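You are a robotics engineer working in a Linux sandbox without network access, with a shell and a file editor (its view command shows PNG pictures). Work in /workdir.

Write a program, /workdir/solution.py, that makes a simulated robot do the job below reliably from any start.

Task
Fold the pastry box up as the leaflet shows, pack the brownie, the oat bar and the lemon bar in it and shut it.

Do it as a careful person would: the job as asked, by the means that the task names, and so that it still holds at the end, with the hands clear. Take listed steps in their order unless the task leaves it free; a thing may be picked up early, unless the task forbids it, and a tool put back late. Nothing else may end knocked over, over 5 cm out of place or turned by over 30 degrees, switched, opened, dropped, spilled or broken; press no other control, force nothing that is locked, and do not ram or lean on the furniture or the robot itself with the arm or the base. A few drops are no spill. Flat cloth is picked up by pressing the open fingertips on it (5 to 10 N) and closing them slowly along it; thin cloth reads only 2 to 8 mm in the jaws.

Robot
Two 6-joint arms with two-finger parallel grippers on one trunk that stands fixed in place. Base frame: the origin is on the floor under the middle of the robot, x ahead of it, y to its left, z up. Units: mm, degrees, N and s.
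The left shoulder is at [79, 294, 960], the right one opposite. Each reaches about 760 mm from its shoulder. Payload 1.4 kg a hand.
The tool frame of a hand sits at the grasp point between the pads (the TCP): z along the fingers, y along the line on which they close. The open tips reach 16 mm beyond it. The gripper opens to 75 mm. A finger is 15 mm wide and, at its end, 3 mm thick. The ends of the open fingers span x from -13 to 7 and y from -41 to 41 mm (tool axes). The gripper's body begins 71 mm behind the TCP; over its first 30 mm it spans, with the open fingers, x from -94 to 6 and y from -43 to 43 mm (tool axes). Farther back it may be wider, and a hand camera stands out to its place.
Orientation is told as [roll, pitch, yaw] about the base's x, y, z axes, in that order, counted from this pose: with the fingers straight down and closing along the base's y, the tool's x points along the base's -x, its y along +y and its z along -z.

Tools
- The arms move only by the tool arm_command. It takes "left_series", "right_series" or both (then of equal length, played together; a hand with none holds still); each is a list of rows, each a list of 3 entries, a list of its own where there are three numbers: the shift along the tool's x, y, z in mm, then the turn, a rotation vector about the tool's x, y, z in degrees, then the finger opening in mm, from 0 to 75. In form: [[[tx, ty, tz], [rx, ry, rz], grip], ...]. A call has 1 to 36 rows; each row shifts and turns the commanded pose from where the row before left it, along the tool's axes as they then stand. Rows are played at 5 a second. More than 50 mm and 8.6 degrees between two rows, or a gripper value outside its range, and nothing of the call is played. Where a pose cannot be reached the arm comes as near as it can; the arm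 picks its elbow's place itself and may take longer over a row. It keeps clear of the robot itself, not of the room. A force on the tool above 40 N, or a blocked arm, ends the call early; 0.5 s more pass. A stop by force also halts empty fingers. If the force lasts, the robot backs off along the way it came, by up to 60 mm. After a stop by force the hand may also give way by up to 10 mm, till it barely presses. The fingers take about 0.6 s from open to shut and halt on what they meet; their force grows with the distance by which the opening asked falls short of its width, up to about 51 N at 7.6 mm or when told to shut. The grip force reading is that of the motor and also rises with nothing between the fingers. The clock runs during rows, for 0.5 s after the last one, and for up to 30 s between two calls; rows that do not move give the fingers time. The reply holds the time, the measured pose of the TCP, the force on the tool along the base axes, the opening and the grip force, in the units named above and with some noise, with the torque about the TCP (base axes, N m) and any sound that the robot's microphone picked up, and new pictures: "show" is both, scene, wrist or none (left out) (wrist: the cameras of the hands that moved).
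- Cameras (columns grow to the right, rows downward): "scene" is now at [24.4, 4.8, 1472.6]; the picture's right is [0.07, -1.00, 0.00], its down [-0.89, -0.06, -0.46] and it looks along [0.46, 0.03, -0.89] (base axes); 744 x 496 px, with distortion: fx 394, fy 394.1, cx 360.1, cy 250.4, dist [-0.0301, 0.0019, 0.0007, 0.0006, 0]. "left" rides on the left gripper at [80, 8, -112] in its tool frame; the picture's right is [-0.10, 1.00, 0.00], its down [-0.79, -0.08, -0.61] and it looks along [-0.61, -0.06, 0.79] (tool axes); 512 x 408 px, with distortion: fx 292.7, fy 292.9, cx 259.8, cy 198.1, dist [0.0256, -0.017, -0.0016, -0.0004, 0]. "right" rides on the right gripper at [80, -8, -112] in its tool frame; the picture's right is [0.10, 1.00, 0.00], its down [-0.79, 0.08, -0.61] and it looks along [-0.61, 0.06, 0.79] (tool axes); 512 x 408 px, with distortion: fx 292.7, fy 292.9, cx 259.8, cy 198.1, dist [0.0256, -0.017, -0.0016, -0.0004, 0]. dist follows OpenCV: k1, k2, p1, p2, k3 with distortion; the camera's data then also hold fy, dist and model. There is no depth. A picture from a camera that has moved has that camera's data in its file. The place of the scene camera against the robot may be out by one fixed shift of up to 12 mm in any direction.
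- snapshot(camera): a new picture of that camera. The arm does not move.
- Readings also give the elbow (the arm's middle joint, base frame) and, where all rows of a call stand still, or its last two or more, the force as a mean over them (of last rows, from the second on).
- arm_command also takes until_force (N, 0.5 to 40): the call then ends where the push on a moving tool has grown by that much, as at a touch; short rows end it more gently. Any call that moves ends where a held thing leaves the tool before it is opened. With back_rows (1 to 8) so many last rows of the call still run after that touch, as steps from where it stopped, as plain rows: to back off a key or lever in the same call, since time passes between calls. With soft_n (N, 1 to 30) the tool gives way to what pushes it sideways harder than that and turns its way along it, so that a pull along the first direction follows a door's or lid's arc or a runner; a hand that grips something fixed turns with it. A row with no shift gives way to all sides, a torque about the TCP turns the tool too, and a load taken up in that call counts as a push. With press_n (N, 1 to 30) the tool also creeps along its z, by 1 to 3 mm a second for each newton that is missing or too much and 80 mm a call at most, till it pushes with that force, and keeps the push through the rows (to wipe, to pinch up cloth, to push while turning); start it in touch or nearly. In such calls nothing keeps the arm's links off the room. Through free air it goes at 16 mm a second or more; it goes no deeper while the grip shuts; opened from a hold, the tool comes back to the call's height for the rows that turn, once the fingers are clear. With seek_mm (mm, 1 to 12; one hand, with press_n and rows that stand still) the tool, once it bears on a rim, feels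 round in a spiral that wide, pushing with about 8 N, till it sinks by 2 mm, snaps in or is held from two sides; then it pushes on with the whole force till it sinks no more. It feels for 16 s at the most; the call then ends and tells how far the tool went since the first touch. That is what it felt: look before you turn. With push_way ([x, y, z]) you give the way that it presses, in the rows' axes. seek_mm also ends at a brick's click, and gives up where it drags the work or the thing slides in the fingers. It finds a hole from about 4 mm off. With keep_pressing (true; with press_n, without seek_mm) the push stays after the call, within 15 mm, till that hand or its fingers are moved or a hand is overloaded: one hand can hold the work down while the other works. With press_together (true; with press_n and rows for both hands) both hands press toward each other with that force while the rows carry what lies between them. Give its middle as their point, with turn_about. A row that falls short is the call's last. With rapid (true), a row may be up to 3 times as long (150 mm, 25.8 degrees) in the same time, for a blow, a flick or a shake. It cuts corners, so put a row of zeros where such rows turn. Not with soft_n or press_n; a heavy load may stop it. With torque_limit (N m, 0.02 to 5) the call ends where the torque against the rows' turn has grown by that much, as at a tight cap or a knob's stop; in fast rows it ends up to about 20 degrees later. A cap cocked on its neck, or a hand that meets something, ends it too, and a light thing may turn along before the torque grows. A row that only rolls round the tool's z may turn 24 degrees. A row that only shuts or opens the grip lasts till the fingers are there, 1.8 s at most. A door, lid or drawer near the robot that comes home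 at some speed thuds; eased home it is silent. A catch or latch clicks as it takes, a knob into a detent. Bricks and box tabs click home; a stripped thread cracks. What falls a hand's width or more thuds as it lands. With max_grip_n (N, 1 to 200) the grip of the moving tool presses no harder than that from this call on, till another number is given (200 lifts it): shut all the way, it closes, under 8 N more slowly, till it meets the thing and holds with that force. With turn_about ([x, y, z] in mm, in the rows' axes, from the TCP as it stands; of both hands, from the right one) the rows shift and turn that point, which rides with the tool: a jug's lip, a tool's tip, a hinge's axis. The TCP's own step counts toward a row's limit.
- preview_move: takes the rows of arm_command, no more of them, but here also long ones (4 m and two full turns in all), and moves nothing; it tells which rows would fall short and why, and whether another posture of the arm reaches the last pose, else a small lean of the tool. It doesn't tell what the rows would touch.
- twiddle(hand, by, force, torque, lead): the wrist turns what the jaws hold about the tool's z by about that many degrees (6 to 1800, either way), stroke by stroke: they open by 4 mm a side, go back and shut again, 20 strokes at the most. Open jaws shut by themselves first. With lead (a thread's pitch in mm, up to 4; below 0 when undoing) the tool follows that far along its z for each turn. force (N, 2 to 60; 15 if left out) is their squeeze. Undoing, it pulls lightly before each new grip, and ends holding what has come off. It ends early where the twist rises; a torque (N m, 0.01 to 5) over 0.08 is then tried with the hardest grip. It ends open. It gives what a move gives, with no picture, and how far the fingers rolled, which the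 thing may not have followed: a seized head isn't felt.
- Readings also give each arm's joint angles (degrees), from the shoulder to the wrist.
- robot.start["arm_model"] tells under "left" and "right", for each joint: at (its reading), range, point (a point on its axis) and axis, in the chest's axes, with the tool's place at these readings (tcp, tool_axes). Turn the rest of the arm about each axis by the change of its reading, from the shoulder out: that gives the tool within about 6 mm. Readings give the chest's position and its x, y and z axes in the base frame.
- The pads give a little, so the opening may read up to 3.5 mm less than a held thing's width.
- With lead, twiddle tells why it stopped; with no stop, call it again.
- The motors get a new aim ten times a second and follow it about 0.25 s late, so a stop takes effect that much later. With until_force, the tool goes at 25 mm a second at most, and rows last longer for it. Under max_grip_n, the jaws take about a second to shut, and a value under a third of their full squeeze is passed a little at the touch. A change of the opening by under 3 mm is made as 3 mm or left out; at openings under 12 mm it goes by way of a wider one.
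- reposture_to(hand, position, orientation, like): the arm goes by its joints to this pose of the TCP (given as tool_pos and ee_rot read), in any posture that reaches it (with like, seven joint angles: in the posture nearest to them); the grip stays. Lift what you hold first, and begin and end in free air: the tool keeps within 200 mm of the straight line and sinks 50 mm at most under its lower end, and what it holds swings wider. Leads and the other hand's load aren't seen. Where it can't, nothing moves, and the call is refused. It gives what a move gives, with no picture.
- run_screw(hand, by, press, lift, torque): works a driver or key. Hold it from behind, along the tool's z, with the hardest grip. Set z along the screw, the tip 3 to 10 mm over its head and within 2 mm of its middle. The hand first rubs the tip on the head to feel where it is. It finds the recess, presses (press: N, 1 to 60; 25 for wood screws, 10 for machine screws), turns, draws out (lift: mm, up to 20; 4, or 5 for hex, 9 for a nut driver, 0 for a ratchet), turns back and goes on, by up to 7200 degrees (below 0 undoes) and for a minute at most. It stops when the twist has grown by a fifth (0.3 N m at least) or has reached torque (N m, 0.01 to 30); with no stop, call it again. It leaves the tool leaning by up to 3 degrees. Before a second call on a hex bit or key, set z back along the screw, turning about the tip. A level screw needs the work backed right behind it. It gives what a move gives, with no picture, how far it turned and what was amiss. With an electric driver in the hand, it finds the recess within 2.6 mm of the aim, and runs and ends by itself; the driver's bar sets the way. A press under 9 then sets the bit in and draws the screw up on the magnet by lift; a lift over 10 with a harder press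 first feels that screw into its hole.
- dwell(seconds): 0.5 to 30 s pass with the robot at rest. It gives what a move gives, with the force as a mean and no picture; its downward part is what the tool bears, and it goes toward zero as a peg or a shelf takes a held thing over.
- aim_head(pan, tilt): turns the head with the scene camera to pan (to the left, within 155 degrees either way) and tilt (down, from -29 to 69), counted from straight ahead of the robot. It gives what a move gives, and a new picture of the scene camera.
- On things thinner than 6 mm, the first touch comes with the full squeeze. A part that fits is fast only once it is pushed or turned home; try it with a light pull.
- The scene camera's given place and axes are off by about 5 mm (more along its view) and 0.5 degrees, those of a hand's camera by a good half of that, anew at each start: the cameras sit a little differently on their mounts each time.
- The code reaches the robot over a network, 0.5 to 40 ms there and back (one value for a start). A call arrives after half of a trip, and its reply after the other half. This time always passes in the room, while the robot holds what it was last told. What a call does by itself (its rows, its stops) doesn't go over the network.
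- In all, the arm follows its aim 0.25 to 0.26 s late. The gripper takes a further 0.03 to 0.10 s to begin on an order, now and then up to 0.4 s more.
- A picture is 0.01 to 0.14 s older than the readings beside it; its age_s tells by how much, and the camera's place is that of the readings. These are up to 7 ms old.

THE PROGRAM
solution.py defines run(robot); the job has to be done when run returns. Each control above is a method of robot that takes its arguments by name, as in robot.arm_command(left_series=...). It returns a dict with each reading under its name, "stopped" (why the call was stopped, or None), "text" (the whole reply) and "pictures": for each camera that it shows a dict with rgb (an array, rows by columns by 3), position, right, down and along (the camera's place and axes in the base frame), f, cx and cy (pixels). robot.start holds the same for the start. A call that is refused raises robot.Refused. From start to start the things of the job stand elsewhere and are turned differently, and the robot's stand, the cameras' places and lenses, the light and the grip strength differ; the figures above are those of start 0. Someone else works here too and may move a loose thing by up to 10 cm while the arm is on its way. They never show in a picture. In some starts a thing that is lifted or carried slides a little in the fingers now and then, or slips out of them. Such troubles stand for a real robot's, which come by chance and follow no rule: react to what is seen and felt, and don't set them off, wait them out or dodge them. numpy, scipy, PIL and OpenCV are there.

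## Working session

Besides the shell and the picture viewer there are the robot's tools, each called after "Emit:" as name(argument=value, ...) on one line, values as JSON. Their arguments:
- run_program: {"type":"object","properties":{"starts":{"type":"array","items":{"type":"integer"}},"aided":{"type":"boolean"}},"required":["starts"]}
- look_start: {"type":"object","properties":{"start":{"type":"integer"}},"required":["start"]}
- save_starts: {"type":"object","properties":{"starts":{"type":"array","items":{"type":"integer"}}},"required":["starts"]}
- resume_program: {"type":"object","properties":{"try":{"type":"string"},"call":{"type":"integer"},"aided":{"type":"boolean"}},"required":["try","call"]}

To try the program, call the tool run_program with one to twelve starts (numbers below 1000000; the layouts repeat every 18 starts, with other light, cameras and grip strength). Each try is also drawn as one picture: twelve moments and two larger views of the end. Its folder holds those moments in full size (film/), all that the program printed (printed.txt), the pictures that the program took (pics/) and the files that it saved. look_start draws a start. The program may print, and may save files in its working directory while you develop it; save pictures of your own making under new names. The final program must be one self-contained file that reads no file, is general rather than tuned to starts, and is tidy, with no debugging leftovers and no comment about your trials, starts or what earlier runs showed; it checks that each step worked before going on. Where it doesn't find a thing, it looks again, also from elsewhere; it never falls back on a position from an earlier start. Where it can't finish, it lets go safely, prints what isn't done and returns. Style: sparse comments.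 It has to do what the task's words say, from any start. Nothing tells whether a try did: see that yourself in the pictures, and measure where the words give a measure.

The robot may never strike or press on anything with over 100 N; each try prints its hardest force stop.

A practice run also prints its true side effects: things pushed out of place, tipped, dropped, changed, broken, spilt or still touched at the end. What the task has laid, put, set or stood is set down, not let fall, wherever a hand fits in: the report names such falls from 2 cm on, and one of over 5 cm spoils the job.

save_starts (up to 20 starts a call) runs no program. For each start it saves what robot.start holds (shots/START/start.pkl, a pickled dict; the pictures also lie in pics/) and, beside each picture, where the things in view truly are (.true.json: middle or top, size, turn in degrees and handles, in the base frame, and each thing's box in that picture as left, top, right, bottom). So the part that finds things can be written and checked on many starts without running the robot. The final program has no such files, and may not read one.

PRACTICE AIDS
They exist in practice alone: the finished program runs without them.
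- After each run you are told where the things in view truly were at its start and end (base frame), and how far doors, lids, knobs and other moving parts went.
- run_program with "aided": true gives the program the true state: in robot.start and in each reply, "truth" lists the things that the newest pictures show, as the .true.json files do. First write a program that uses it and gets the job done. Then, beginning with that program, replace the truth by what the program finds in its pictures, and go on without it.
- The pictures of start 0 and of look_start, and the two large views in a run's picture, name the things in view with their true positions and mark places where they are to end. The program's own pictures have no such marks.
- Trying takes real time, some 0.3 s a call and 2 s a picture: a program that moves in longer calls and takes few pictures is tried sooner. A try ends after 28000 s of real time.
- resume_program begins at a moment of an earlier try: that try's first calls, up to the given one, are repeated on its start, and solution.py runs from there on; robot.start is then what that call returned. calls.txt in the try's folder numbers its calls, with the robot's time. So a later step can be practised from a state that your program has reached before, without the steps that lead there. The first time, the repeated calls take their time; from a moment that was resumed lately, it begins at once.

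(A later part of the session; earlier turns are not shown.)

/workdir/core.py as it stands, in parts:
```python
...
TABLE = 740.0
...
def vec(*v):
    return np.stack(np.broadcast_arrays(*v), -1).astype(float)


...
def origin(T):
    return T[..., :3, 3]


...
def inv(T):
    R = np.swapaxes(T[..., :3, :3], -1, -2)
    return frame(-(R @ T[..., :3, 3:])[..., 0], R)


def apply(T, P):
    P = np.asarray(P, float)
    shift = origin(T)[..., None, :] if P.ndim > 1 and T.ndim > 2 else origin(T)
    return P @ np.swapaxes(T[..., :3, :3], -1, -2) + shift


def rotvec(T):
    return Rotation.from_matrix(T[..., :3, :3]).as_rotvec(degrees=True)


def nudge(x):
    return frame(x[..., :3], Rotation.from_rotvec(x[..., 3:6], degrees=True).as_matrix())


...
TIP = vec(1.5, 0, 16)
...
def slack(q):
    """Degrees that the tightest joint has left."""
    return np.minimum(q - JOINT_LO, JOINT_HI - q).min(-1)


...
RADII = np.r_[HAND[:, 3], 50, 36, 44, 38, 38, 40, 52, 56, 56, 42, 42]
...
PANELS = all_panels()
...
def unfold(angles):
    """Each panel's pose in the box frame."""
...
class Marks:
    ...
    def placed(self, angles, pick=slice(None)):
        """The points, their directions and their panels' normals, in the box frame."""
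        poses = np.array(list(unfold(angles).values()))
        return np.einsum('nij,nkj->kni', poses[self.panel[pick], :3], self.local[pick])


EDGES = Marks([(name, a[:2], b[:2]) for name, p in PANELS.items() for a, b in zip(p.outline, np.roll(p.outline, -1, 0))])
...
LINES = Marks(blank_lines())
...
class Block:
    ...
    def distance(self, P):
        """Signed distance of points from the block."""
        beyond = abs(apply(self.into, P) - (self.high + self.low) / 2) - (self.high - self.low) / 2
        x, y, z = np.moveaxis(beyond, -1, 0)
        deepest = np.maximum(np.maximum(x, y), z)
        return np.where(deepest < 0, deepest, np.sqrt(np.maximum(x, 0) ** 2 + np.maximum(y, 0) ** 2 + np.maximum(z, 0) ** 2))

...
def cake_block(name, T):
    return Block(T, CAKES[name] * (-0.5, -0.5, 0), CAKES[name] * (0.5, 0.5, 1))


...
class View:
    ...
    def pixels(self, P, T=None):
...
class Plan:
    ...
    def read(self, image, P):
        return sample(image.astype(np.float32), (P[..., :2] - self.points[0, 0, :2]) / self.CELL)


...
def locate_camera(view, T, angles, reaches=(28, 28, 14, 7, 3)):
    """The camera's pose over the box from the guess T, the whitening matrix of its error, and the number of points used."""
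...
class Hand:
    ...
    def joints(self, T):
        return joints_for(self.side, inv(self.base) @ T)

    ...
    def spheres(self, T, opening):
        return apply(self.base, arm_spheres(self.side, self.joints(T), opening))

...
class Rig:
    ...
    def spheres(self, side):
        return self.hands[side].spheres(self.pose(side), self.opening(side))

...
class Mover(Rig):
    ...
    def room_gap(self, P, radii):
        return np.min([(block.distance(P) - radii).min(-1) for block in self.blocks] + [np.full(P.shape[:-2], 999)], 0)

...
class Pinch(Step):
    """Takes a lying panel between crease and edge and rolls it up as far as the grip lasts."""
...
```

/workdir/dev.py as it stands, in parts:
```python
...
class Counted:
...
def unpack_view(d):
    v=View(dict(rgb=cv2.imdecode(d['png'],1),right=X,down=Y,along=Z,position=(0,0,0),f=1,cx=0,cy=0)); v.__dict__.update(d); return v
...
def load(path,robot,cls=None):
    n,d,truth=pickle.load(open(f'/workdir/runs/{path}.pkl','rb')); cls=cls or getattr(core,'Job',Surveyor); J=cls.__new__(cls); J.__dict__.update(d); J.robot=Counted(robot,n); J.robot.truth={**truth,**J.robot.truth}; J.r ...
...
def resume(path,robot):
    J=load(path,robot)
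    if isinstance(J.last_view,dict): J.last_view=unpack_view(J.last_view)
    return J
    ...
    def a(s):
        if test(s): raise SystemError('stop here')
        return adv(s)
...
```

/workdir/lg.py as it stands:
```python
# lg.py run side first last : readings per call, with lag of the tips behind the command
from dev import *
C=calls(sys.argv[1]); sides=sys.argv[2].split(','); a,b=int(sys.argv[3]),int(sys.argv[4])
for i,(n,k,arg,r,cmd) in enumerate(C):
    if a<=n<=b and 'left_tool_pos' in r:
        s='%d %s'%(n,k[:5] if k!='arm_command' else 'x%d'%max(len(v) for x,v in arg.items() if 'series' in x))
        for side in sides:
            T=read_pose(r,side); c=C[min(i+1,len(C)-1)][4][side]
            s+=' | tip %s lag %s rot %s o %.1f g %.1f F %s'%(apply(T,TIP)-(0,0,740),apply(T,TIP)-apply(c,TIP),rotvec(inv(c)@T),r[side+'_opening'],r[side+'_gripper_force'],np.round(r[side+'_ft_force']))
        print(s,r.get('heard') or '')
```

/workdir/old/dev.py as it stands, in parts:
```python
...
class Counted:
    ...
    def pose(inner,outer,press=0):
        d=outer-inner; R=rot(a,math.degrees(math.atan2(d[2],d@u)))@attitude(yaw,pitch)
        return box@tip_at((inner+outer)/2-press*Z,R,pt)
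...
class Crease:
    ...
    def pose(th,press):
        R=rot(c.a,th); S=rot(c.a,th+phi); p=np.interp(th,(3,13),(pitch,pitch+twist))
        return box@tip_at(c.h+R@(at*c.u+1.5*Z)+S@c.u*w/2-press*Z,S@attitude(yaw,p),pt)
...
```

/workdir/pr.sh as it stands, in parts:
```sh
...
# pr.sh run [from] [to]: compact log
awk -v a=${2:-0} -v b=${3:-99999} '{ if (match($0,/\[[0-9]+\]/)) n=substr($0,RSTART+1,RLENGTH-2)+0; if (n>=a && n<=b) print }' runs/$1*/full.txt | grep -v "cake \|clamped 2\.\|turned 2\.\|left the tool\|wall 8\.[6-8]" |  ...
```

```bash
cd /workdir && cat > pz.sh <<'EOF'
#!/bin/bash
# pz.sh run from to
awk -v a=${2:-0} -v b=${3:-9999} '{ if (match($0,/\[[0-9]+\]/)) n=substr($0,RSTART+1,RLENGTH-2)+0; if (n>=a && n<=b) print }' runs/$1/full.txt | grep -v "calibrated\|sure by\|follow [01]\|clamped [12]\|turned [12]\|held thing left\|HELD\|lowered\|wall 9" | sed -E 's/; the commanded.*//; s/\(the readings.*//; s/ 0 y/ y/g; s/near /n/g; s/far /f/g; s/ err .*//; s/ +/ /g; s/observe/obs/; s/([0-9]{2,})\.[0-9]/\1/g' | cut -c1-${4:-150}
EOF
chmod +x pz.sh; ./pz.sh 105_start38 60 | head -70; sed -n '/^def remaining/,$p' src/k_lid.py
```

```text
[77] obs (279 225 y75) 190/190
[78] cake brownie (542 -27 y33) 0.8 1.0 true [563. -30.] 125
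[78] cake oat bar (393 -27 y26) 0.8 1.0 true [406. -30.] 30
[78] cake lemon bar (574 161 y18) 0.8 1.0 true [585. 156.] 17
[78] Pinch fside left [30. -1. 58.] 6.7
[89] pinched 27 True 51
[95] obs (271 212 y75) 246/247 fside 10>10 (12)
[95] Pinch nside left [-60. 1. 58.] 5.0
[107] pinched 23 False 48
[113] obs (271 213 y76) 256/256 nside 5>8 (6)
[113] place 8 18 11 3 (369 209 y72)
[113] carry lemon bar left (574 161 y18) (481 -122 y-44) [0.5 0. 4.5] 33
[116] close lemon bar (574 161 y16) [-0.1 -0.1 0. ] 0.9 1.0 true [585. 156.] 17
[118] gripped 40 3.1
[123] slide 24 (369 209 y72) 11
[136] rubbed {left=6.0 right=5.9} {left=1.7 right=2.0}
[141] obs (353 212 y76) 209/209
[156] obs (353 212 y76) 227/227
[171] obs (353 212 y76) 227/227
[171] Pinch fside left [-30. -1. 58.] 25
[190] pinched 58 True 49
[198] obs (352 213 y76) 298/311 fside 36>36 (40)
[198] Fold fside left [ 0. -1. -12.] 25
[205] squeezed 3.7
[218] obs (350 213 y76) 328/329 fside 85>90 (88)
[218] Pinch nside left [ 0. 1. 58.] 13
[238] pinched 58 True 50
[247] obs (350 213 y76) 305/312 nside 35>35 (37)
[247] Fold nside left [ 0. 1. -24.] 8.7
[254] squeezed 3.7
[269] obs (347 216 y76) 406/410 nside 85>85 (88)
[269] Pinch inner left [-10. -1. 58.] 10
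[280] pinched 27 True 57
[286] obs (346 216 y76) 285/304 inner 10>10 (0)
 off: {'inner': '10/0'}
[286] Pinch inner left [-10. -1. 58.] 10
 [290] stopped row 6 (left hand): the force on the tool passed its limit at 46 N 
[291] TROUBLE stopped in row 6 (left hand): the force on the tool passed its limit at 46 N 
[297] obs (347 216 y76) 280/285 inner 10>-1 (0)
[297] Pinch inner left [-10. -1. 58.] 10
[309] pinched 28 True 56
[315] obs (345 217 y76) 294/301 inner 10>10 (0)
 off: {'inner': '10/0'}
[315] Pinch inner left [-10. -1. 58.] 10
[322] pinched 7.0 False 37
[326] obs (347 217 y77) 294/299 inner 10>5 (0)
[326] Pinch inner left [-10. -1. 58.] 11
[345] pinched 58 True 48
[353] obs (344 218 y77) 331/335 inner 32>32 (27)
[353] Ear ffront ear left [ -1. 0. 110. 0.] 5.3
[374] obs (346 215 y74) 320/324 ffront ear 62>62 (61) fside 90>89 (88)
[374] Ear nfront ear right [ 1. -24. 152. 0.] 9.7
[394] obs (347 217 y75) 393/423 nfront ear 89>89 (88) nside 86>86 (88)
[394] Ear fback ear left [ -1. 12. 147. 0.] 10
[413] obs (347 216 y75) 301/322 fback ear 86>86 (86) fside 89>89 (88)
[413] place 2 11 17 8 (348 0.4 y7.3)
[413] carry oat bar left (393 -27 y26) (146 601 y166) [-11. 0. 4.5] 0.0
[417] close oat bar (396 -27 y30) [2.5 0.7 0. ] 0.8 1.0 true [406. -30.] 30
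[419] gripped 44 5.5
[424] carry lemon bar left (481 -122 y-44) (10 565 y-164) [0.5 0. 4.5] 33
[428] close lemon bar (481 -118 y-41) [0.8 4. 0. ] 0.8 1.0 true [ 492. -118.] -43
[432] gripped 39 3.4
[438] carry brownie left (542 -27 y33) (697 135 y76) [-0. -3.3 4.5] 41
[441] close brownie (548 -28 y32) [ 6.3 -0.8 0. ] 0.8 1.0 true [563. -30.] 125
[443] gripped 49 4.2
[448] slide 45 (385 87 y36) 6.3
[465] rubbed {left=6.2 right=10} {left=1.1 right=0.8}
[471] obs (385 111 y42) 337/347 fside 89>88 (88) nside 86>86 (87)
[471] slide 38 (348 0.4 y7.3) 15
[486] rubbed {left=8.5 right=9.3} {left=1.9 right=-0.0}
def remaining(angles, shift=0):
    """The leaflet's steps that are still to be done; shift changes the order among like ones."""
    steps = []

    def due(name, least):
        return angles.get(name, 0) < least

    def add(kind, *name):
        nonlocal angles
        if kind in (Wing, Flap, Close) and angles.get('back', 0) < 22:
            add(Raise)
        if kind is not Seat and angles.get('grips', 0) >= (1 if kind is Close else 3):
            add(Seat)
        steps.append(kind(angles, *name))
        angles = steps[-1].after

    def rolled(names):
        return names[shift % len(names):] + names[:shift % len(names)]

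    if not locked(angles):
        for name in rolled(SIDES):
            if due(name, 29):
                add(Pinch, name)
            if due(name, 72):
                add(Fold, name)
        if due('inner', 31) and due('front', 20):
            add(Pinch, 'inner')
        for name in rolled(EARS):
            if due(name, 80):
                add(Ear, name)
        if due('front', 20):
            add(Lift)
        add(Lock)
    for name in rolled(EARS[2:]):
        if due(name, 80):
            add(Ear, name)
    for name in rolled(WINGS):
        if due(name, 70):
            add(Wing, name)
    if due('flap', 45):
        add(Flap)
    if not shut(angles):
        add(Close)
    return steps
```

```bash
cd /workdir && python3 lg.py 105_start38 left 271 332 | grep -v "snaps" | cut -c1-130 | awk '$1<282 || ($1>286 && $1<292) || ($1>297&&$1<305) || ($1>315&&$1<324) || $1>326'; echo; python3 lg.py 105_start38 left 172 179 | cut -c1-130
```

```text
272 x6 | tip [552.  166.3   6.6] lag [ 0.5 -0.5  2.6] rot [-0.4  0.  -0.1] o 59.8 g 0.1 F [-3.  1.  3.] 
273 x7 | tip [549.1 166.7   0.3] lag [10.4  6.  20. ] rot [-1.8  3.2 -0.1] o 59.8 g 0.1 F [ 0. -0. 24.] 
274 x6 | tip [548.3 168.    0.3] lag [12.5  6.6 19.9] rot [-2.2  3.1 -0.3] o 59.2 g 13.6 F [ 3. -2. 24.] 
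275 x7 | tip [544.1 167.7   6.5] lag [ 9.4  5.8 18. ] rot [-1.4  3.1  0.2] o 59.2 g 12.8 F [ 0. -3. 23.] 
276 x16 | tip [540.3 167.7   9.5] lag [11.8  3.8 18.4] rot [-2.   2.8  0.4] o 59.2 g 12.3 F [-0. -2. 24.] 
277 x16 | tip [537.9 168.   12.1] lag [15.6  2.  19. ] rot [-3.   2.9  0.7] o 58.8 g 10.9 F [-0. -2. 25.] 
278 x16 | tip [536.5 167.9  15.5] lag [20.5 -0.3 21. ] rot [-3.8  3.   0.8] o 58.8 g 10.8 F [-1. -1. 25.] 
279 x16 | tip [534.9 168.2  19.5] lag [25.  -2.2 24.2] rot [-5.1  2.8  1. ] o 58.5 g 9.3 F [-2. -1. 25.] 
280 x16 | tip [533.6 168.3  22.7] lag [29.5 -4.3 27.1] rot [-6.2  2.8  1.1] o 57.1 g 9.3 F [-2. -0. 25.] 
281 dwell | tip [533.7 168.3  22.7] lag [29.7 -4.3 27.1] rot [-6.3  2.8  1.1] o 57.1 g 9.2 F [-2. -0. 25.] 
287 x9 | tip [553.8 165.3  42. ] lag [ 0.9 -2.1  1.2] rot [-0.   0.2 -0.1] o 59.8 g 0.0 F [ 2. -1. -1.] 
289 x7 | tip [551.8 165.7   9. ] lag [ 1.3 -2.3  5. ] rot [-0.2  0.2 -0.1] o 59.8 g 0.1 F [-1. -0.  4.] 
290 x7 | tip [551.4 165.2   6.1] lag [0. 0. 0.] rot [0. 0. 0.] o 59.8 g 0.0 F [ 2. -2.  6.] 
291 repos | tip [551.5 165.    7.1] lag [ 0.1 -0.1  1. ] rot [-0.  -0.   0.1] o 59.8 g 0.0 F [-1. -1.  2.] 
298 x16 | tip [553.8 167.6  32.9] lag [ 0.5  0.5 -0.2] rot [-0.1  0.  -0.1] o 59.2 g 0.1 F [-1.  1.  0.] 
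300 x6 | tip [552.1 167.5   6.4] lag [ 0.7 -0.2  2.4] rot [-0.4  0.  -0.1] o 59.2 g 0.1 F [0. 0. 4.] 
301 x7 | tip [548.5 168.    0. ] lag [ 9.8  6.5 19.7] rot [-1.8  3.1 -0.2] o 59.2 g 0.0 F [ 3. -3. 23.] 
302 x6 | tip [547.9 168.3   0.1] lag [12.1  6.1 19.6] rot [-2.3  3.  -0.2] o 58.8 g 14.1 F [ 2. -3. 24.] 
303 x7 | tip [543.1 167.8   6. ] lag [ 8.5  5.1 17.5] rot [-1.4  3.   0.2] o 58.8 g 12.7 F [ 1. -2. 24.] 
304 x16 | tip [539.8 167.8   9.1] lag [11.4  3.1 18. ] rot [-2.1  2.6  0.5] o 58.5 g 11.8 F [-1. -3. 24.] 
316 x8 | tip [552.8 166.5  41.6] lag [ 1.6 -1.9  0.9] rot [ 0.1  0.2 -0.2] o 59.5 g 0.1 F [-3.  1. -0.] 
318 x7 | tip [550.7 167.1   8.7] lag [ 1.9 -1.9  4.7] rot [ 0.1  0.3 -0.2] o 59.2 g 0.0 F [ 1. -1.  7.] 
319 x7 | tip [547.5 167.4   1.9] lag [11.3  4.6 21.4] rot [-1.8  3.3 -0.4] o 59.2 g 0.0 F [-3.  1. 26.] 
320 x6 | tip [551.7 166.4   1.6] lag [18.5  2.9 20.8] rot [-3.6  3.4 -0.3] o 46.2 g 0.2 F [-0. -1. 24.] 
321 x6 | tip [553.4 165.7   1.8] lag [21.8  1.9 21. ] rot [-4.1  3.5 -0.1] o 39.8 g 9.8 F [-0. -0. 23.] 
322 x7 | tip [550.  164.7   7.7] lag [17.9  0.7 19.1] rot [-3.1  3.1  0.5] o 37.4 g 0.1 F [ 1. -2. 22.] 
323 x5 | tip [547.  168.8  13.7] lag [ 2.  -1.   0.2] rot [-0.1  0.5  0. ] o 62.6 g 0.0 F [-0.  2. -0.] 
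327 x6 | tip [555.4 168.1  37.5] lag [ 1.5 -1.   0.3] rot [-0.   0.1 -0. ] o 59.5 g 0.2 F [-4.  2.  0.] 
329 x7 | tip [553.  168.4   6.5] lag [ 1.1 -1.2  2.5] rot [ 0.1  0.1 -0. ] o 59.5 g 0.0 F [-0. -0.  3.] 
330 x7 | tip [549.5 168.6   0. ] lag [10.2  5.2 19.7] rot [-1.8  3.1 -0.4] o 59.5 g 0.0 F [ 1. -0. 23.] 
331 x6 | tip [549.1 168.6   0.3] lag [12.8  4.5 19.8] rot [-2.2  3.1 -0.3] o 57.1 g 13.4 F [ 0. -2. 23.] 
332 x7 | tip [544.1 168.    6.5] lag [ 9.   3.4 18. ] rot [-1.4  3.1  0.1] o 57.1 g 12.9 F [ 0. -3. 24.] 

172 x10 | tip [371.9 341.9  37.8] lag [ 0.8  0.7 -0.1] rot [ 0.   0.1 -0.4] o 61.5 g 0.1 F [-2.  0.  0.] 
174 x7 | tip [369.6 341.    1.5] lag [0.1 1.5 0.4] rot [ 0.1  0.3 -0.3] o 61.5 g 0.0 F [-1.  0.  3.] 
175 x7 | tip [368.9 340.6  -0.7] lag [-5.1  2.3  7. ] rot [-0.   1.3 -0.5] o 61.5 g 0.1 F [ 2.  1. 24.] 
176 x6 | tip [368.6 338.3  -1. ] lag [-4.7  3.3  6.7] rot [ 0.1  1.5 -0.4] o 53.0 g 11.5 F [ 2.  2. 24.] 
177 x7 | tip [369.1 336.7   4.5] lag [-4.2  2.1  6.5] rot [0.5 1.3 0.1] o 52.7 g 10.2 F [ 3.  2. 22.] 
178 x8 | tip [369.1 334.7   6.7] lag [-2.7  4.2  6.7] rot [-0.4  1.3  0.4] o 52.4 g 10.0 F [-1.  2. 23.] 
179 x8 | tip [368.5 332.9   9. ] lag [-1.9  6.5  7.3] rot [-0.9  1.   0.8] o 52.4 g 8.9 F [ 2.  1. 25.] 
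```

```bash
cd /workdir && cat > t9.py <<'EOF'
from dev import *
import glob
R='runs/%s/'%sys.argv[1]; names=sys.argv[4].split(',')
for f in sorted(glob.glob(R+'obs_*.pkl')):
    n=int(f[-8:-4])
    if int(sys.argv[2])<=n<=int(sys.argv[3]):
        o=pickle.load(open(f,'rb')); print(n,*['%s %.1f%s'%(k,o['tangles'].get(k,np.nan),'' if k in o['fresh'] else '?') for k in names], np.r_[origin(o['box'])[:2]-origin(o['tbox'])[:2]])
EOF
cp t9.py tr.py; python3 tr.py 105_start38 260 360 "front,top,inner,far front ear,near front ear"; cat > t9.py <<'EOF'
from dev import *
R='runs/105_start38/'
ims=[]
for n in (286,315,326,353):
    o=pickle.load(open(R+'obs_%04d.pkl'%n,'rb')); ims.append(unpack_view(o['views'][1]).rgb[::-1,::-1])
cv2.imwrite('v/a.png',np.vstack([np.hstack(ims[:2]),np.hstack(ims[2:])])[...,::-1])
EOF
python3 t9.py
```

```text
269 front 0.2 top 0.2 inner 0.1? far front ear -12.9 near front ear -12.7 [-14.6   3. ]
286 front 0.0 top 0.0 inner 0.1 far front ear -12.9 near front ear -12.7 [-15.1   3.4]
297 front -0.0 top 0.4 inner 0.0 far front ear -12.9 near front ear -12.7 [-13.8   2.4]
315 front 0.1 top 0.6 inner 0.1 far front ear -12.9 near front ear -12.7 [-15.8   3.1]
326 front 0.0 top -0.1 inner 0.1 far front ear -12.9 near front ear -12.7 [-12.5   2.1]
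353 front 0.0 top -0.3 inner 26.9 far front ear -12.8 near front ear -12.6 [-14.2   2.3]
```

View /workdir/v/a.png

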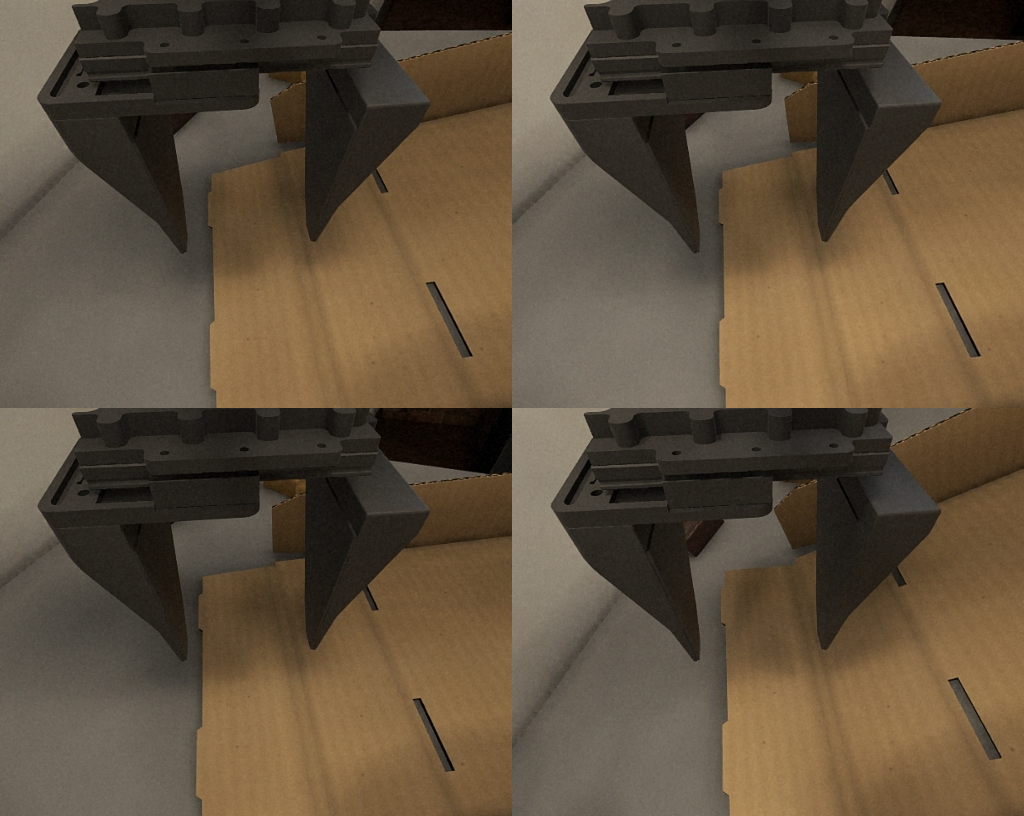

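```bash
cd /workdir && sed -n '/^def fit_box/,/^def near_to/p' src/e_find.py; sed -n '/^def find_box/,/^def fit_box/p' src/e_find.py | sed -n '38,200p'; cat src/d_view.py
```

```text
def fit_box(views, box, angles, loose=None, spread=(30, 30, 10), reaches=(8, 5, 3, 3)):
    """Fits the box's place and the loose angles (name: how far off it may be) to the views.

    Gives the pose, the angles, and how many of the outline's points agree and were to be seen.
    """
    loose = loose or {}

    def state(x):
        changed = {name: angles.get(name, 0) + d for name, d in zip(loose, x[3:])}
        return move(x[0], x[1], 0) @ box @ turn(Z, x[2]), {**angles, **changed}

    def errors(x):
        pose, folds = state(x)
        return np.concatenate([m.errors(inv(pose) @ m.view.T, folds) / m.view.slop for m in matches])

    x = np.zeros(3 + len(loose))
    for reach in reaches:
        pose, folds = state(x)
        matches = [Match(v, inv(pose) @ v.T, folds, reach * v.slop) for v in views]
        x = solve(errors, np.r_[spread, list(loose.values())], reach / 4, x)
    return *state(x), int((abs(errors(x)) < 1.3).sum()), sum(m.expected for m in matches)


def best_angles(views, box, angles, name, spread):
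    """Sets one angle to what the views bear out most, within twice its spread."""
    def support(change):
        folds = {**angles, name: angles.get(name, 0) + change}
        matches = [Match(v, inv(box) @ v.T, folds, 4 * v.slop, names=with_children([name])) for v in views]
        errors = np.concatenate([m.errors(inv(box) @ m.view.T, folds) / m.view.slop for m in matches])
        return np.exp(-(errors / 2.5) ** 2).sum() - 0.3 * sum(m.expected for m in matches) - 3 * (change / spread) ** 2

    return {**angles, name: angles.get(name, 0) + max(np.arange(-2 * spread, 2 * spread + 1, 4), key=support)}


def locate_camera(view, T, angles, reaches=(28, 28, 14, 7, 3)):
    """The camera's pose over the box from the guess T, the whitening matrix of its error, and the number of points used."""
    x, firm = np.zeros(6), lying(angles).union(WALLS if locked(angles) else ())
    for reach in reaches:
        match = Match(view, T @ nudge(x), angles, reach, True, firm)
        x = solve(lambda y: match.errors(T @ nudge(y), angles), [12] * 3 + [4] * 3, reach / 4, x)
    T = T @ nudge(x)
    e = match.errors(T, angles)
    J = np.array([(match.errors(T @ nudge(d), angles) - e) / 1e-3 for d in np.eye(6) * 1e-3]).T[abs(e) < 0.7]
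    cover = np.linalg.inv(J.T @ J / 0.8 ** 2 + 1e-4 * np.eye(6))
    if view.read is not None:
        cover += np.diag([0.45 ** 2] * 3 + [0.12 ** 2] * 3)
    return T, np.linalg.inv(np.linalg.cholesky(cover)), len(J)


# ---------------------------------------------------------------- finding the other things

def near_to(shade, wanted, tolerance):
    """Where the box's outline (and the lines on its lying panels) show within reach pixels of where they are expected.

    T is the camera's pose in the box frame.
    """

    def __init__(self, view, T, angles, reach, lines=False, names=NAMES):
        self.view, self.expected, self.parts = view, 0, []
        self.steps = np.arange(-reach, reach + 0.01, 0.5)
        for marks, panels in (EDGES, names), (LINES, lying(angles) if lines else ()):
            pick = np.flatnonzero(np.isin(marks.panel, [NAMES.index(n) for n in panels]))
            P, out, normal = marks.placed(angles, pick)
            seen = view.sees(apply(view.T @ inv(T), P)) & view.inside(view.pixels(P, T), 6)
            if seen.sum() > 2:
                self.add(marks, T, angles, pick[seen], P[seen], out[seen], normal[seen])

    def add(self, marks, T, angles, pick, P, out, normal):
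        view = self.view
        uv = view.pixels(P, T)
        along = view.pixels(P + np.cross(normal, out), T) - uv
        n = unit(along[:, ::-1] * (1, -1) + 1e-9)
        scale = ((view.pixels(P + out, T) - uv) * n).sum(1)
        n *= np.where(scale < 0, -1, 1)[:, None]
        lift = np.full(len(P), CARD / 2)
        if marks is EDGES:
            lift *= np.sign(((view.pixels(P + normal, T) - uv) * n).sum(1))
        uv = view.pixels(P + lift[:, None] * normal, T)
        if marks is EDGES:
            def covered(d):
                return np.isfinite(card_distance(origin(T), view.rays(uv + d * n, T), angles))

            keep = ~covered(1.5) & ~covered(4) & ~covered(8) & covered(-3)
            pick, lift, uv, n, along = (a[keep] for a in (pick, lift, uv, n, along))
            self.expected += len(pick)
            gain, least = self.edge_gain(uv, n), 0.2
        else:
            bare = card_distance(origin(T), unit(P - origin(T)), angles) > norm(P - origin(T)) - 6
            gain, least = self.line_gain(uv, n, np.maximum(2.5, 4 * abs(scale))[:, None]) * bare[:, None], 0.025
        k, i = gain.argmax(1), np.arange(len(pick))
        ok = (gain[i, k] > least) & (k > 0) & (k < len(self.steps) - 1)
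        k = np.clip(k, 1, len(self.steps) - 2)
        a, b, c = gain[i, k - 1], gain[i, k], gain[i, k + 1]
        found = uv + n * (self.steps[k] + 0.25 * (a - c) / np.minimum(a - 2 * b + c, -1e-6))[:, None]
        weight = np.sqrt(np.minimum(norm(along) / 0.5, 1)) * (1 if marks is EDGES else 0.5)
        self.parts.append((marks, pick[ok], lift[ok], found[ok], n[ok] * weight[ok, None]))

    def profile(self, image, uv, n, offset):
        return sample(image, uv[:, None] + (self.steps + offset)[..., None] * n[:, None])

    def edge_gain(self, uv, n):
        (warm_in, warm_out), (red_in, red_out), (tint_in, tint_out) = (
            [self.profile(image, uv, n, s * d) for s in (-1, 1)]
            for image, d in ((self.view.warm, 1), (self.view.red, 3), (self.view.tint, 3)))
        return (warm_in - warm_out) / (0.35 * red_in + 8) * (red_out > 0.3 * red_in) * (tint_in - tint_out > 0.22)

    def line_gain(self, uv, n, width):
        left, a, b, c, right = (self.profile(self.view.red, uv, n, d * width) for d in (-1, -0.25, 0, 0.25, 1))
        tint = np.minimum(*(self.profile(self.view.tint, uv, n, d * width) for d in (-1, 1)))
        on_card = tint > np.median(sample(self.view.tint, uv)) - 0.2
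        return ((left + right) / 2 - (a + b + c) / 3) / (np.minimum(left, right) + 1) * on_card

    def errors(self, T, angles):
        errors = [np.zeros(0)]
        for marks, pick, lift, found, n in self.parts:
            P, _, normal = marks.placed(angles, pick)
            errors.append(((self.view.pixels(P + lift[:, None] * normal, T) - found) * n).sum(1))
        return np.concatenate(errors)


def fit_box(views, box, angles, loose=None, spread=(30, 30, 10), reaches=(8, 5, 3, 3)):
# ---------------------------------------------------------------- pictures

class View:
    """A picture with its lens. T is the camera's pose, good to slop pixels; arms may hide things."""

    def __init__(self, picture):
        self.rgb = np.asarray(picture['rgb'])
        axes = np.array([picture['right'], picture['down'], picture['along']], float).T
        self.T = self.told = frame(picture['position'], Rotation.from_matrix(axes).as_matrix())
        self.K = np.array([[picture['f'], 0, picture['cx']],
                           [0, picture.get('fy', picture['f']), picture['cy']], [0, 0, 1]], float)
        self.D = np.array(picture.get('dist', np.zeros(5)), float)
        self.colour = cv2.GaussianBlur(self.rgb.astype(np.float32), (0, 0), 0.8) + 1
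        self.red = np.ascontiguousarray(self.colour[..., 0])
        self.warm = self.red - self.colour[..., 2]
        self.tint = np.log(self.red / self.colour[..., 2])
        self.arms, self.read, self.slop = [], None, 1

    def pixels(self, P, T=None):
        Q = apply(inv(self.T if T is None else T), P)
        depth = np.maximum(Q[..., 2], 1e-3)
        x, y = np.clip(Q[..., 0] / depth, -1.6, 1.6), np.clip(Q[..., 1] / depth, -1.6, 1.6)
        r = x * x + y * y
        k1, k2, p1, p2, k3 = self.D
        f = 1 + r * (k1 + r * (k2 + r * k3))
        u = x * f + 2 * p1 * x * y + p2 * (r + 2 * x * x)
        v = y * f + p1 * (r + 2 * y * y) + 2 * p2 * x * y
        return vec(self.K[0, 0] * u + self.K[0, 2], self.K[1, 1] * v + self.K[1, 2])

    def rays(self, uv, T=None):
        flat = cv2.undistortPoints(np.asarray(uv, float).reshape(-1, 1, 2), self.K, self.D).reshape(-1, 2)
        return unit(np.c_[flat, np.ones(len(flat))] @ (self.T if T is None else T)[:3, :3].T)

    def inside(self, uv, border=5):
        return ((uv > border) & (uv < np.array(self.rgb.shape[1::-1]) - 1 - border)).all(-1)

    def sees(self, P):
        """Which points lie in the picture and are not hidden by the robot."""
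        eye = origin(self.T)
        hidden = CHEST.hides(eye, P, 10)
        for centres in self.arms:
            hidden = hidden | hidden_by(centres, eye, P)
        return self.inside(self.pixels(P)) & ~hidden


def hidden_by(centres, eye, P):
    radii = 1.05 * RADII + 4
    outside = norm(centres - eye) > radii + 15
    c, radii = centres[outside] - eye, radii[outside]
    along = unit(P - eye) @ c.T
    return ((norm(c) ** 2 - along ** 2 < radii ** 2) & (along > 0) & (along < norm(P - eye)[..., None] + radii)).any(-1)


def sample(image, uv):
    flat = np.asarray(uv, np.float32).reshape(-1, 2)
    padded = np.resize(flat, (len(flat) // 1000 + 1, 1000, 2))
    values = cv2.remap(image, padded, None, cv2.INTER_LINEAR, borderMode=cv2.BORDER_REPLICATE)
    return values.reshape((-1,) + image.shape[2:])[:len(flat)].reshape(np.shape(uv)[:-1] + image.shape[2:])


class Plan:
    """The room at one height as the views show it from above; colours are logarithms."""
    CELL = 4.0

    def __init__(self, views, height=0):
        x, y = np.meshgrid(np.arange(-400, 1300, self.CELL), np.arange(-1000, 1300, self.CELL))
        self.points = vec(x, y, TABLE + height)
        self.seen, colour = np.zeros(x.shape, bool), np.ones(x.shape + (3,), np.float32)
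        for view in views:
            new = ~self.seen & view.inside(view.pixels(self.points))
            new[new] = view.sees(self.points[new])
            colour[new] = sample(view.colour, view.pixels(self.points[new]))
            self.seen |= new
        self.shade = shade_of(colour)

    def read(self, image, P):
        return sample(image.astype(np.float32), (P[..., :2] - self.points[0, 0, :2]) / self.CELL)


def shade_of(colour):
    """Brightness, red against blue and red against green."""
    red, green, blue = np.moveaxis(np.log(colour), -1, 0)
    return vec(red, red - blue, red - green)
```

```bash
cd /workdir && cat > t9.py <<'EOF'
from dev import *
import glob,re
for run in sys.argv[1:]:
    R='runs/%s/'%run; steps=[(int(m[1]),m[2],m[3]) for m in re.finditer(r'\[(\d+)\] (Pinch|Fold|Ear|Lift|Lock|Seat|Raise|Wing|Flap|Close) (.*? (?:left|right)) ',open(R+'full.txt').read())]
    out=[]
    for f in sorted(glob.glob(R+'obs_*.pkl')):
        n=int(f[-8:-4]); o=pickle.load(open(f,'rb'))
        if len(o['views'])<2: continue
        v=unpack_view(o['views'][1]); T0=inv(o['box'])@v.T; ang=o['found']
        T,W,cnt=locate_camera(v,T0,ang,(14,10,7,3))
        tip=vec(0,0,0); lens=np.eye(4); 
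        # fingertip in the camera's frame
        st=[s for s in steps if s[0]<n][-1]; side=st[2].split()[-1]
        p=apply(inv(v.told)@v.read,TIP)
        d=apply(T,p)-apply(T0,p); C=np.linalg.inv(W.T@W); J=np.array([(apply(T@nudge(e*1e-3),p)-apply(T,p))/1e-3 for e in np.eye(6)]).T
        sd=np.sqrt(np.diag(J@C@J.T)); r=T0[:3,:3]@rotvec(inv(T0)@T)
        print(run[-2:],n,st[1],st[2].replace('near ','n').replace('far ','f').replace(' left',' L').replace(' right',' R').replace(' ear',''),cnt,d,'sd %.1f'%sd.max(),r)
EOF
python3 t9.py 105_start38 105_start65 | cut -c1-100
```

```text
38 95 Pinch fside L 60 [-0.3  0.1 -1. ] sd 1.6 [-0.   0.1  0.1]
38 113 Pinch nside L 42 [ 1.   1.  -0.3] sd 11.5 [ 0.1 -0.3 -0.2]
38 198 Pinch fside L 48 [-0.5  1.2 -0.3] sd 2.8 [0.2 0.1 0. ]
38 218 Fold fside L 93 [-0.8 -0.9  0.5] sd 1.4 [ 0.6 -0.4 -0.5]
38 247 Pinch nside L 15 [ 0.6 -0.4 -0.4] sd 35.8 [ 0.1 -0.2  0.1]
38 269 Fold nside L 81 [ 1.  -1.7  0.1] sd 22.7 [ 0.3 -0.2  0.2]
38 286 Pinch inner L 47 [ 3.1 -0.9  0.8] sd 5.7 [-0.3 -0.3  0.2]
38 315 Pinch inner L 47 [ 3.6 -0.2  1.5] sd 5.7 [-0.3 -0.4  0.3]
38 326 Pinch inner L 47 [ 2.6 -0.8  0.8] sd 5.5 [-0.2 -0.3  0.2]
38 353 Pinch inner L 42 [ 0.2  0.1 -0.9] sd 4.5 [-0.1 -0.2 -0.4]
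38 374 Ear ffront L 83 [ 0.3  0.2 -1.3] sd 11.1 [-0.2 -0.3 -0. ]
38 394 Ear nfront R 105 [-1.2 -1.3  1.6] sd 1.2 [ 0.2  1.6 -0.5]
38 413 Ear fback L 96 [-0.8 -0.2 -1.1] sd 1.1 [ 0.3  0.2 -0.3]
38 526 Ear ffront R 35 [ 0.1 -0.  -0.6] sd 6.4 [0.2 0.  0.2]
38 546 Ear nback R 150 [ 0.2  0.9 -1.2] sd 0.8 [ 0.  -0.1 -0.4]
65 94 Pinch fside L 41 [-0.1  1.6 -0.3] sd 2.9 [0.1 0.1 0.1]
65 121 Pinch fside L 37 [ 0.1  1.2 -0.2] sd 3.1 [0.1 0.1 0.1]
65 142 Fold fside L 114 [-0.5 -1.   0.1] sd 1.3 [ 0.3 -0.1 -0.1]
65 229 Pinch nside L 15 [ 1.   0.1 -0.8] sd 65.5 [ 0.2 -0.3 -0. ]
65 258 Pinch nside L 16 [ 1.   0.2 -1.1] sd 72.2 [ 0.3 -0.4 -0. ]
65 280 Fold nside L 86 [ 0.8 -0.8 -1.1] sd 2.0 [ 0.1 -0.1  0.3]
65 297 Pinch inner L 42 [ 1.8 -0.5 -0.3] sd 5.9 [-0.1 -0.3  0.7]
65 324 Pinch inner L 32 [-0.3  0.1 -1.1] sd 5.0 [ 0.2 -0.2 -0.2]
65 344 Ear nfront R 138 [ 0.2  1.9 -1.4] sd 1.0 [ 0.   0.2 -0.4]
65 363 Ear fback L 84 [-0.5 -0.9 -1.2] sd 1.5 [-0. -0.  0.]
65 427 Ear ffront L 75 [-0.2  0.7 -0.7] sd 7.3 [0.2 0.  0.2]
65 559 Ear nback R 214 [ 0.1 -2.1 -0.1] sd 0.7 [ 0.2  0.4 -0.1]
65 594 Ear ffront R 45 [ 0.5 -0.6 -1.1] sd 5.7 [0.1 0.1 0.4]
65 636 Lift front wall R 54 [-3.1 -3.8  2.9] sd 4.9 [-0.5 -1.  -0.2]
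65 658 Lock inner wall R 51 [ 4.4  1.  -2.5] sd 2.5 [-0.3  0.6 -0.8]
65 668 Seat front wall R 74 [ 0.9 -1.8  2.7] sd 2.5 [-0.6 -0.  -0.4]
65 694 Raise back wall L 9 [ 0.   0.6 -1.1] sd 238.3 [0.2 0.3 0.2]
65 714 Wing nwing L 117 [-2.5  3.4  3.7] sd 8.0 [-0.1 -0.5 -0.8]
65 724 Seat front wall R 99 [-4.8 -9.5  2.7] sd 1.3 [-1.2 -1.6 -0.7]
65 742 Wing fwing L 102 [3.1 4.3 4.5] sd 9.3 [0.  0.2 0.8]
65 762 Flap flap L 1 [0.3 0.  0.4] sd 280.0 [-0.1 -0.1  0. ]
65 779 Raise back wall L 17 [ 0.   0.2 -0.5] sd 186.4 [0.1 0.2 0.1]
65 789 Seat front wall R 88 [ -4.7 -10.5   2.9] sd 1.4 [-1.2 -1.8 -0.7]
```

```bash
cd /workdir && python3 lg.py 105_start38 left 333 345 | cut -c1-110; echo; python3 lg.py 105_start65 left 283 292 | cut -c1-110;  python3 lg.py 105_start38 left 282 285 | cut -c1-110
```

```text
333 x16 | tip [540.4 168.1   8.8] lag [11.5  1.6 17.7] rot [-2.   2.7  0.3] o 56.8 g 11.9 F [-0. -2. 25.] 
334 x16 | tip [538.2 168.5  11.7] lag [15.5 -0.1 18.7] rot [-2.8  2.7  0.6] o 56.8 g 11.3 F [-1. -2. 25.] 
335 x16 | tip [536.9 168.7  15. ] lag [20.4 -2.  20.6] rot [-3.5  2.4  0.8] o 56.4 g 10.7 F [-2. -2. 25.] 
336 x16 | tip [535.3 169.1  19. ] lag [24.9 -3.7 23.7] rot [-5.   2.5  0.9] o 56.4 g 9.7 F [-2. -3. 24.] 
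337 x16 | tip [534.1 169.3  23.2] lag [29.7 -5.7 27.6] rot [-6.5  2.7  1.4] o 55.1 g 12.0 F [-4. -1. 27.] 
338 x16 | tip [531.1 169.6  24.8] lag [32.3 -7.5 29.4] rot [-6.9  2.7  1.5] o 55.1 g 10.0 F [-4. -2. 28.] 
339 x16 | tip [528.7 170.9  27.5] lag [35.2 -8.3 32.7] rot [-8.   2.9  1.5] o 54.7 g 8.9 F [-6. -1. 28.] 
340 x16 | tip [526.5 170.5  30.8] lag [ 37.8 -10.8  37. ] rot [-9.3  2.6  1.6] o 54.1 g 13.7 F [-5. -1. 27.] 
341 x16 | tip [524.9 171.1  34.1] lag [ 40.6 -12.2  41.4] rot [-10.7   2.9   1.4] o 53.7 g 10.9 F [-6. -1. 26.
342 x16 | tip [522.2 171.5  37.4] lag [ 41.9 -13.6  46.2] rot [-11.9   2.2   1.3] o 53.0 g 8.5 F [-5. -1. 22.]
343 x16 | tip [518.9 172.4  38.2] lag [ 41.9 -14.5  48.6] rot [-12.4   1.4   1.1] o 48.6 g 13.2 F [-2. -2. 18.
344 x16 | tip [515.5 173.3  40.2] lag [ 41.2 -15.2  52.2] rot [-13.2   0.8   1. ] o 48.6 g 14.1 F [ 2. -1. 15.
345 x12 | tip [513.2 173.9  41.5] lag [ 40.6 -15.7  54.8] rot [-13.7   0.7   1. ] o 48.6 g 13.5 F [ 0. -2. 17.

283 x6 | tip [523.6 201.7   2. ] lag [-0.1  0.9  1.3] rot [-0.2  0.   0.1] o 59.5 g 0.0 F [-0.  0.  1.] 
284 x7 | tip [521.4 202.6  -3.1] lag [11.   8.6 18.2] rot [-2.   3.  -0.2] o 59.4 g 0.1 F [ 0. -2. 23.] 
285 x6 | tip [518.6 203.5  -3.9] lag [11.   8.8 17. ] rot [-1.8  3.5 -0.2] o 51.9 g 13.4 F [ 4. -1. 24.] 
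286 x7 | tip [519.7 203.    0.3] lag [12.8  7.9 17.2] rot [-2.4  3.4  0.2] o 51.8 g 12.8 F [ 2. -1. 23.] 
287 x16 | tip [519.  203.1   1.3] lag [18.   6.3 17.3] rot [-3.2  3.3  0.5] o 51.7 g 12.0 F [ 2. -1. 23.] 
288 x16 | tip [518.2 202.5   2.9] lag [23.1  3.9 18.5] rot [-4.3  3.3  0.8] o 51.5 g 10.8 F [ 1.  0. 22.] 
289 x16 | tip [517.4 203.7   4.4] lag [28.1  3.2 20.3] rot [-5.2  3.3  1. ] o 51.4 g 10.1 F [-0.  0. 21.] 
290 x16 | tip [515.6 203.    5.3] lag [31.9  0.6 22. ] rot [-6.2  3.3  1.3] o 51.2 g 10.0 F [ 0.  0. 23.] 
291 x16 | tip [514.5 203.6   6.2] lag [36.2 -0.6 24.2] rot [-7.3  3.3  1.4] o 51.1 g 9.6 F [-2.  0. 24.] 
292 dwell | tip [514.5 203.6   6.2] lag [36.2 -0.6 24.2] rot [-7.3  3.3  1.4] o 51.0 g 9.4 F [-2.  1. 23.] 
282 x5 | tip [540.5 167.1  14.1] lag [18.3  1.1 21. ] rot [-3.5  3.2  0.7] o 57.5 g 10.7 F [-2. -0. 23.] 
283 x5 | tip [547.  166.6  22.6] lag [ 1.1 -1.4  1.3] rot [ 0.1  0.5 -0.1] o 62.9 g 0.0 F [-3.  0.  1.] 
284 x4 | tip [540.9 167.1  55.1] lag [ 1.4 -2.5 -0.4] rot [0.1 0.5 0. ] o 62.9 g 0.0 F [ 1.  0. -3.] 
```

```bash
cd /workdir && cat > t9.py <<'EOF'
from dev import *
class R: start={}; Refused=Exception
for run,ck in (('105_start38','ck0269'),('105_start65','ck0280')):
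    J=resume(run+'/'+ck,R()); st=Pinch(J.angles,'inner'); h=J.hands['left']
    print({k:round(v) for k,v in J.angles.items()})
    for lean in (0,14,27,45,58):
        T=J.box@st.pose(-10,-1,lean,57); S=h.spheres(T,57); out=[]
        for name in ('far front ear','near front ear','far side','near side'):
            b=Block(J.box@unfold(J.angles)[name],PANELS[name].low,PANELS[name].high); d=b.distance(S)-RADII; out.append('%s %.0f(%d)'%(name,d.min(),d.argmin()))
        print(lean,out,'slack %.1f'%slack(h.joints(T)),'low',(S[:,2]-RADII-TABLE)[22:].min().round(),'cake',[(k,round((cake_block(k,c).distance(S)-RADII).min())) for k,c in J.cakes.items()],'room %.0f'%J.room_gap(S,RADII),apply(inv(J.box)@T,[TIP,(-90,0,-70)]).ravel())
EOF
python3 t9.py; ls runs/105_start38/film; grep -E "^ *(274|280|290|345) " runs/105_start38/calls.txt
```

```text
{'far side': 90, 'near side': 85, 'far front ear': -14, 'far back ear': -14, 'near front ear': -14, 'near back ear': -14}
0 ['far front ear 76(36)', 'near front ear 30(21)', 'far side 93(15)', 'near side 53(21)'] slack 26.1 low 80.0 cake [('brownie', 84), ('oat bar', 115), ('lemon bar', 188)] room 64 [  10.  -188.     1.7  -81.5 -192.    87.6]
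14 ['far front ear 72(36)', 'near front ear 24(21)', 'far side 85(15)', 'near side 36(21)'] slack 34.9 low 82.0 cake [('brownie', 97), ('oat bar', 110), ('lemon bar', 189)] room 82 [  10.  -187.1    8.8  -81.5 -170.2   93.1]
27 ['far front ear 67(36)', 'near front ear 17(21)', 'far side 69(36)', 'near side 21(21)'] slack 35.1 low 77.0 cake [('brownie', 111), ('oat bar', 106), ('lemon bar', 192)] room 98 [  10.  -184.7   15.   -81.5 -149.3   93.4]
45 ['far front ear 50(36)', 'near front ear 9(21)', 'far side 47(36)', 'near side 9(21)'] slack 34.7 low 60.0 cake [('brownie', 130), ('oat bar', 102), ('lemon bar', 196)] room 120 [  10.  -179.2   22.4  -81.5 -121.4   86.1]
58 ['far front ear 42(36)', 'near front ear 8(21)', 'far side 26(36)', 'near side 7(21)'] slack 33.7 low 44.0 cake [('brownie', 142), ('oat bar', 102), ('lemon bar', 200)] room 134 [  10.  -174.    26.6  -81.5 -103.3   75.5]
{'far side': 89, 'far front ear': -14, 'far back ear': -14, 'near side': 88, 'near front ear': -14, 'near back ear': -14}
0 ['far front ear 77(36)', 'near front ear 28(21)', 'far side 94(15)', 'near side 52(21)'] slack 29.3 low 80.0 cake [('brownie', 149), ('oat bar', 50), ('lemon bar', 24)] room 69 [  10.  -188.     1.7  -81.5 -192.    87.6]
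14 ['far front ear 72(36)', 'near front ear 22(21)', 'far side 85(15)', 'near side 34(21)'] slack 32.5 low 82.0 cake [('brownie', 158), ('oat bar', 66), ('lemon bar', 31)] room 88 [  10.  -187.1    8.8  -81.5 -170.2   93.1]
27 ['far front ear 67(36)', 'near front ear 14(21)', 'far side 69(36)', 'near side 19(21)'] slack 32.7 low 77.0 cake [('brownie', 167), ('oat bar', 81), ('lemon bar', 40)] room 99 [  10.  -184.7   15.   -81.5 -149.3   93.4]
45 ['far front ear 50(36)', 'near front ear 6(21)', 'far side 47(36)', 'near side 6(21)'] slack 32.6 low 60.0 cake [('brownie', 182), ('oat bar', 96), ('lemon bar', 55)] room 109 [  10.  -179.2   22.4  -81.5 -121.4   86.1]
58 ['far front ear 42(36)', 'near front ear 6(21)', 'far side 26(36)', 'near side 5(21)'] slack 32.0 low 44.0 cake [('brownie', 193), ('oat bar', 107), ('lemon bar', 68)] room 114 [  10.  -174.    26.6  -81.5 -103.3   75.5]
00_0s.png
01_156s.png
02_446s.png
03_668s.png
04_849s.png
05_952s.png
06_1182s.png
07_1275s.png
08_1375s.png
09_1412s.png
10_1444s.png
11_1464s.png
274 637.6 s arm_command
280 658.3 s arm_command
290 678.6 s arm_command
345 817.1 s arm_command
```

```bash
cd /workdir && cat > t9.py <<'EOF'
from dev import *
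ims=[]
for R,n,ck in (('105_start38',286,'ck0269'),('105_start65',297,'ck0280')):
    o=pickle.load(open('runs/%s/obs_%04d.pkl'%(R,n),'rb')); v=unpack_view(o['views'][1]); im=cv2.resize(v.rgb,None,fx=2,fy=2,interpolation=cv2.INTER_CUBIC)
    h=pickle.load(open('runs/%s/%s.pkl'%(R,ck),'rb'))[1]['hands']['left']
    ang={**o['found'],'inner':o['tangles']['inner']}
    for M in EDGES,LINES:
        P=apply(o['box'],M.placed(ang)[0]); P=P[apply(inv(v.T),P)[:,2]>30]
        for u in v.pixels(P): cv2.circle(im,tuple((u*2).astype(int)),1,(0,255,0),-1)
    for s in (1,-1):
        u=v.pixels(vec(6,s*(62.9/2+0.9),16),h.mount); cv2.circle(im,tuple((u*2).astype(int)),3,(255,0,0),-1)
    ims.append(im[::-1,::-1][200:,200:900]); print(h.errors)
cv2.imwrite('v/a.png',np.hstack(ims)[...,::-1])
EOF
python3 t9.py; grep calibrated runs/105_start38/full.txt
```

```text
[-0.9 -1.1 -0.9  6.7 -1.5  1.9  0.  -0.   0.1  0.   7.   2.7 -9.2 -0.2  0.2 -1.2 -1.  -0.3 -0.1  0.1  0. ]
[-0.4  0.3 -0.2 -0.7 -0.7 -0.9 -0.  -0.   0.1  0.1 -5.6  1.5  0.3 -0.1 -0.4 -3.1 -1.9  4.8  0.   0.4 -0.1]
[30] calibrated left 8 7 0.5
[53] calibrated right 8 3 0.5
[77] calibrated right 17 8 0.5
[156] calibrated left 11 9 0.8
[171] calibrated right 22 11 0.5
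```

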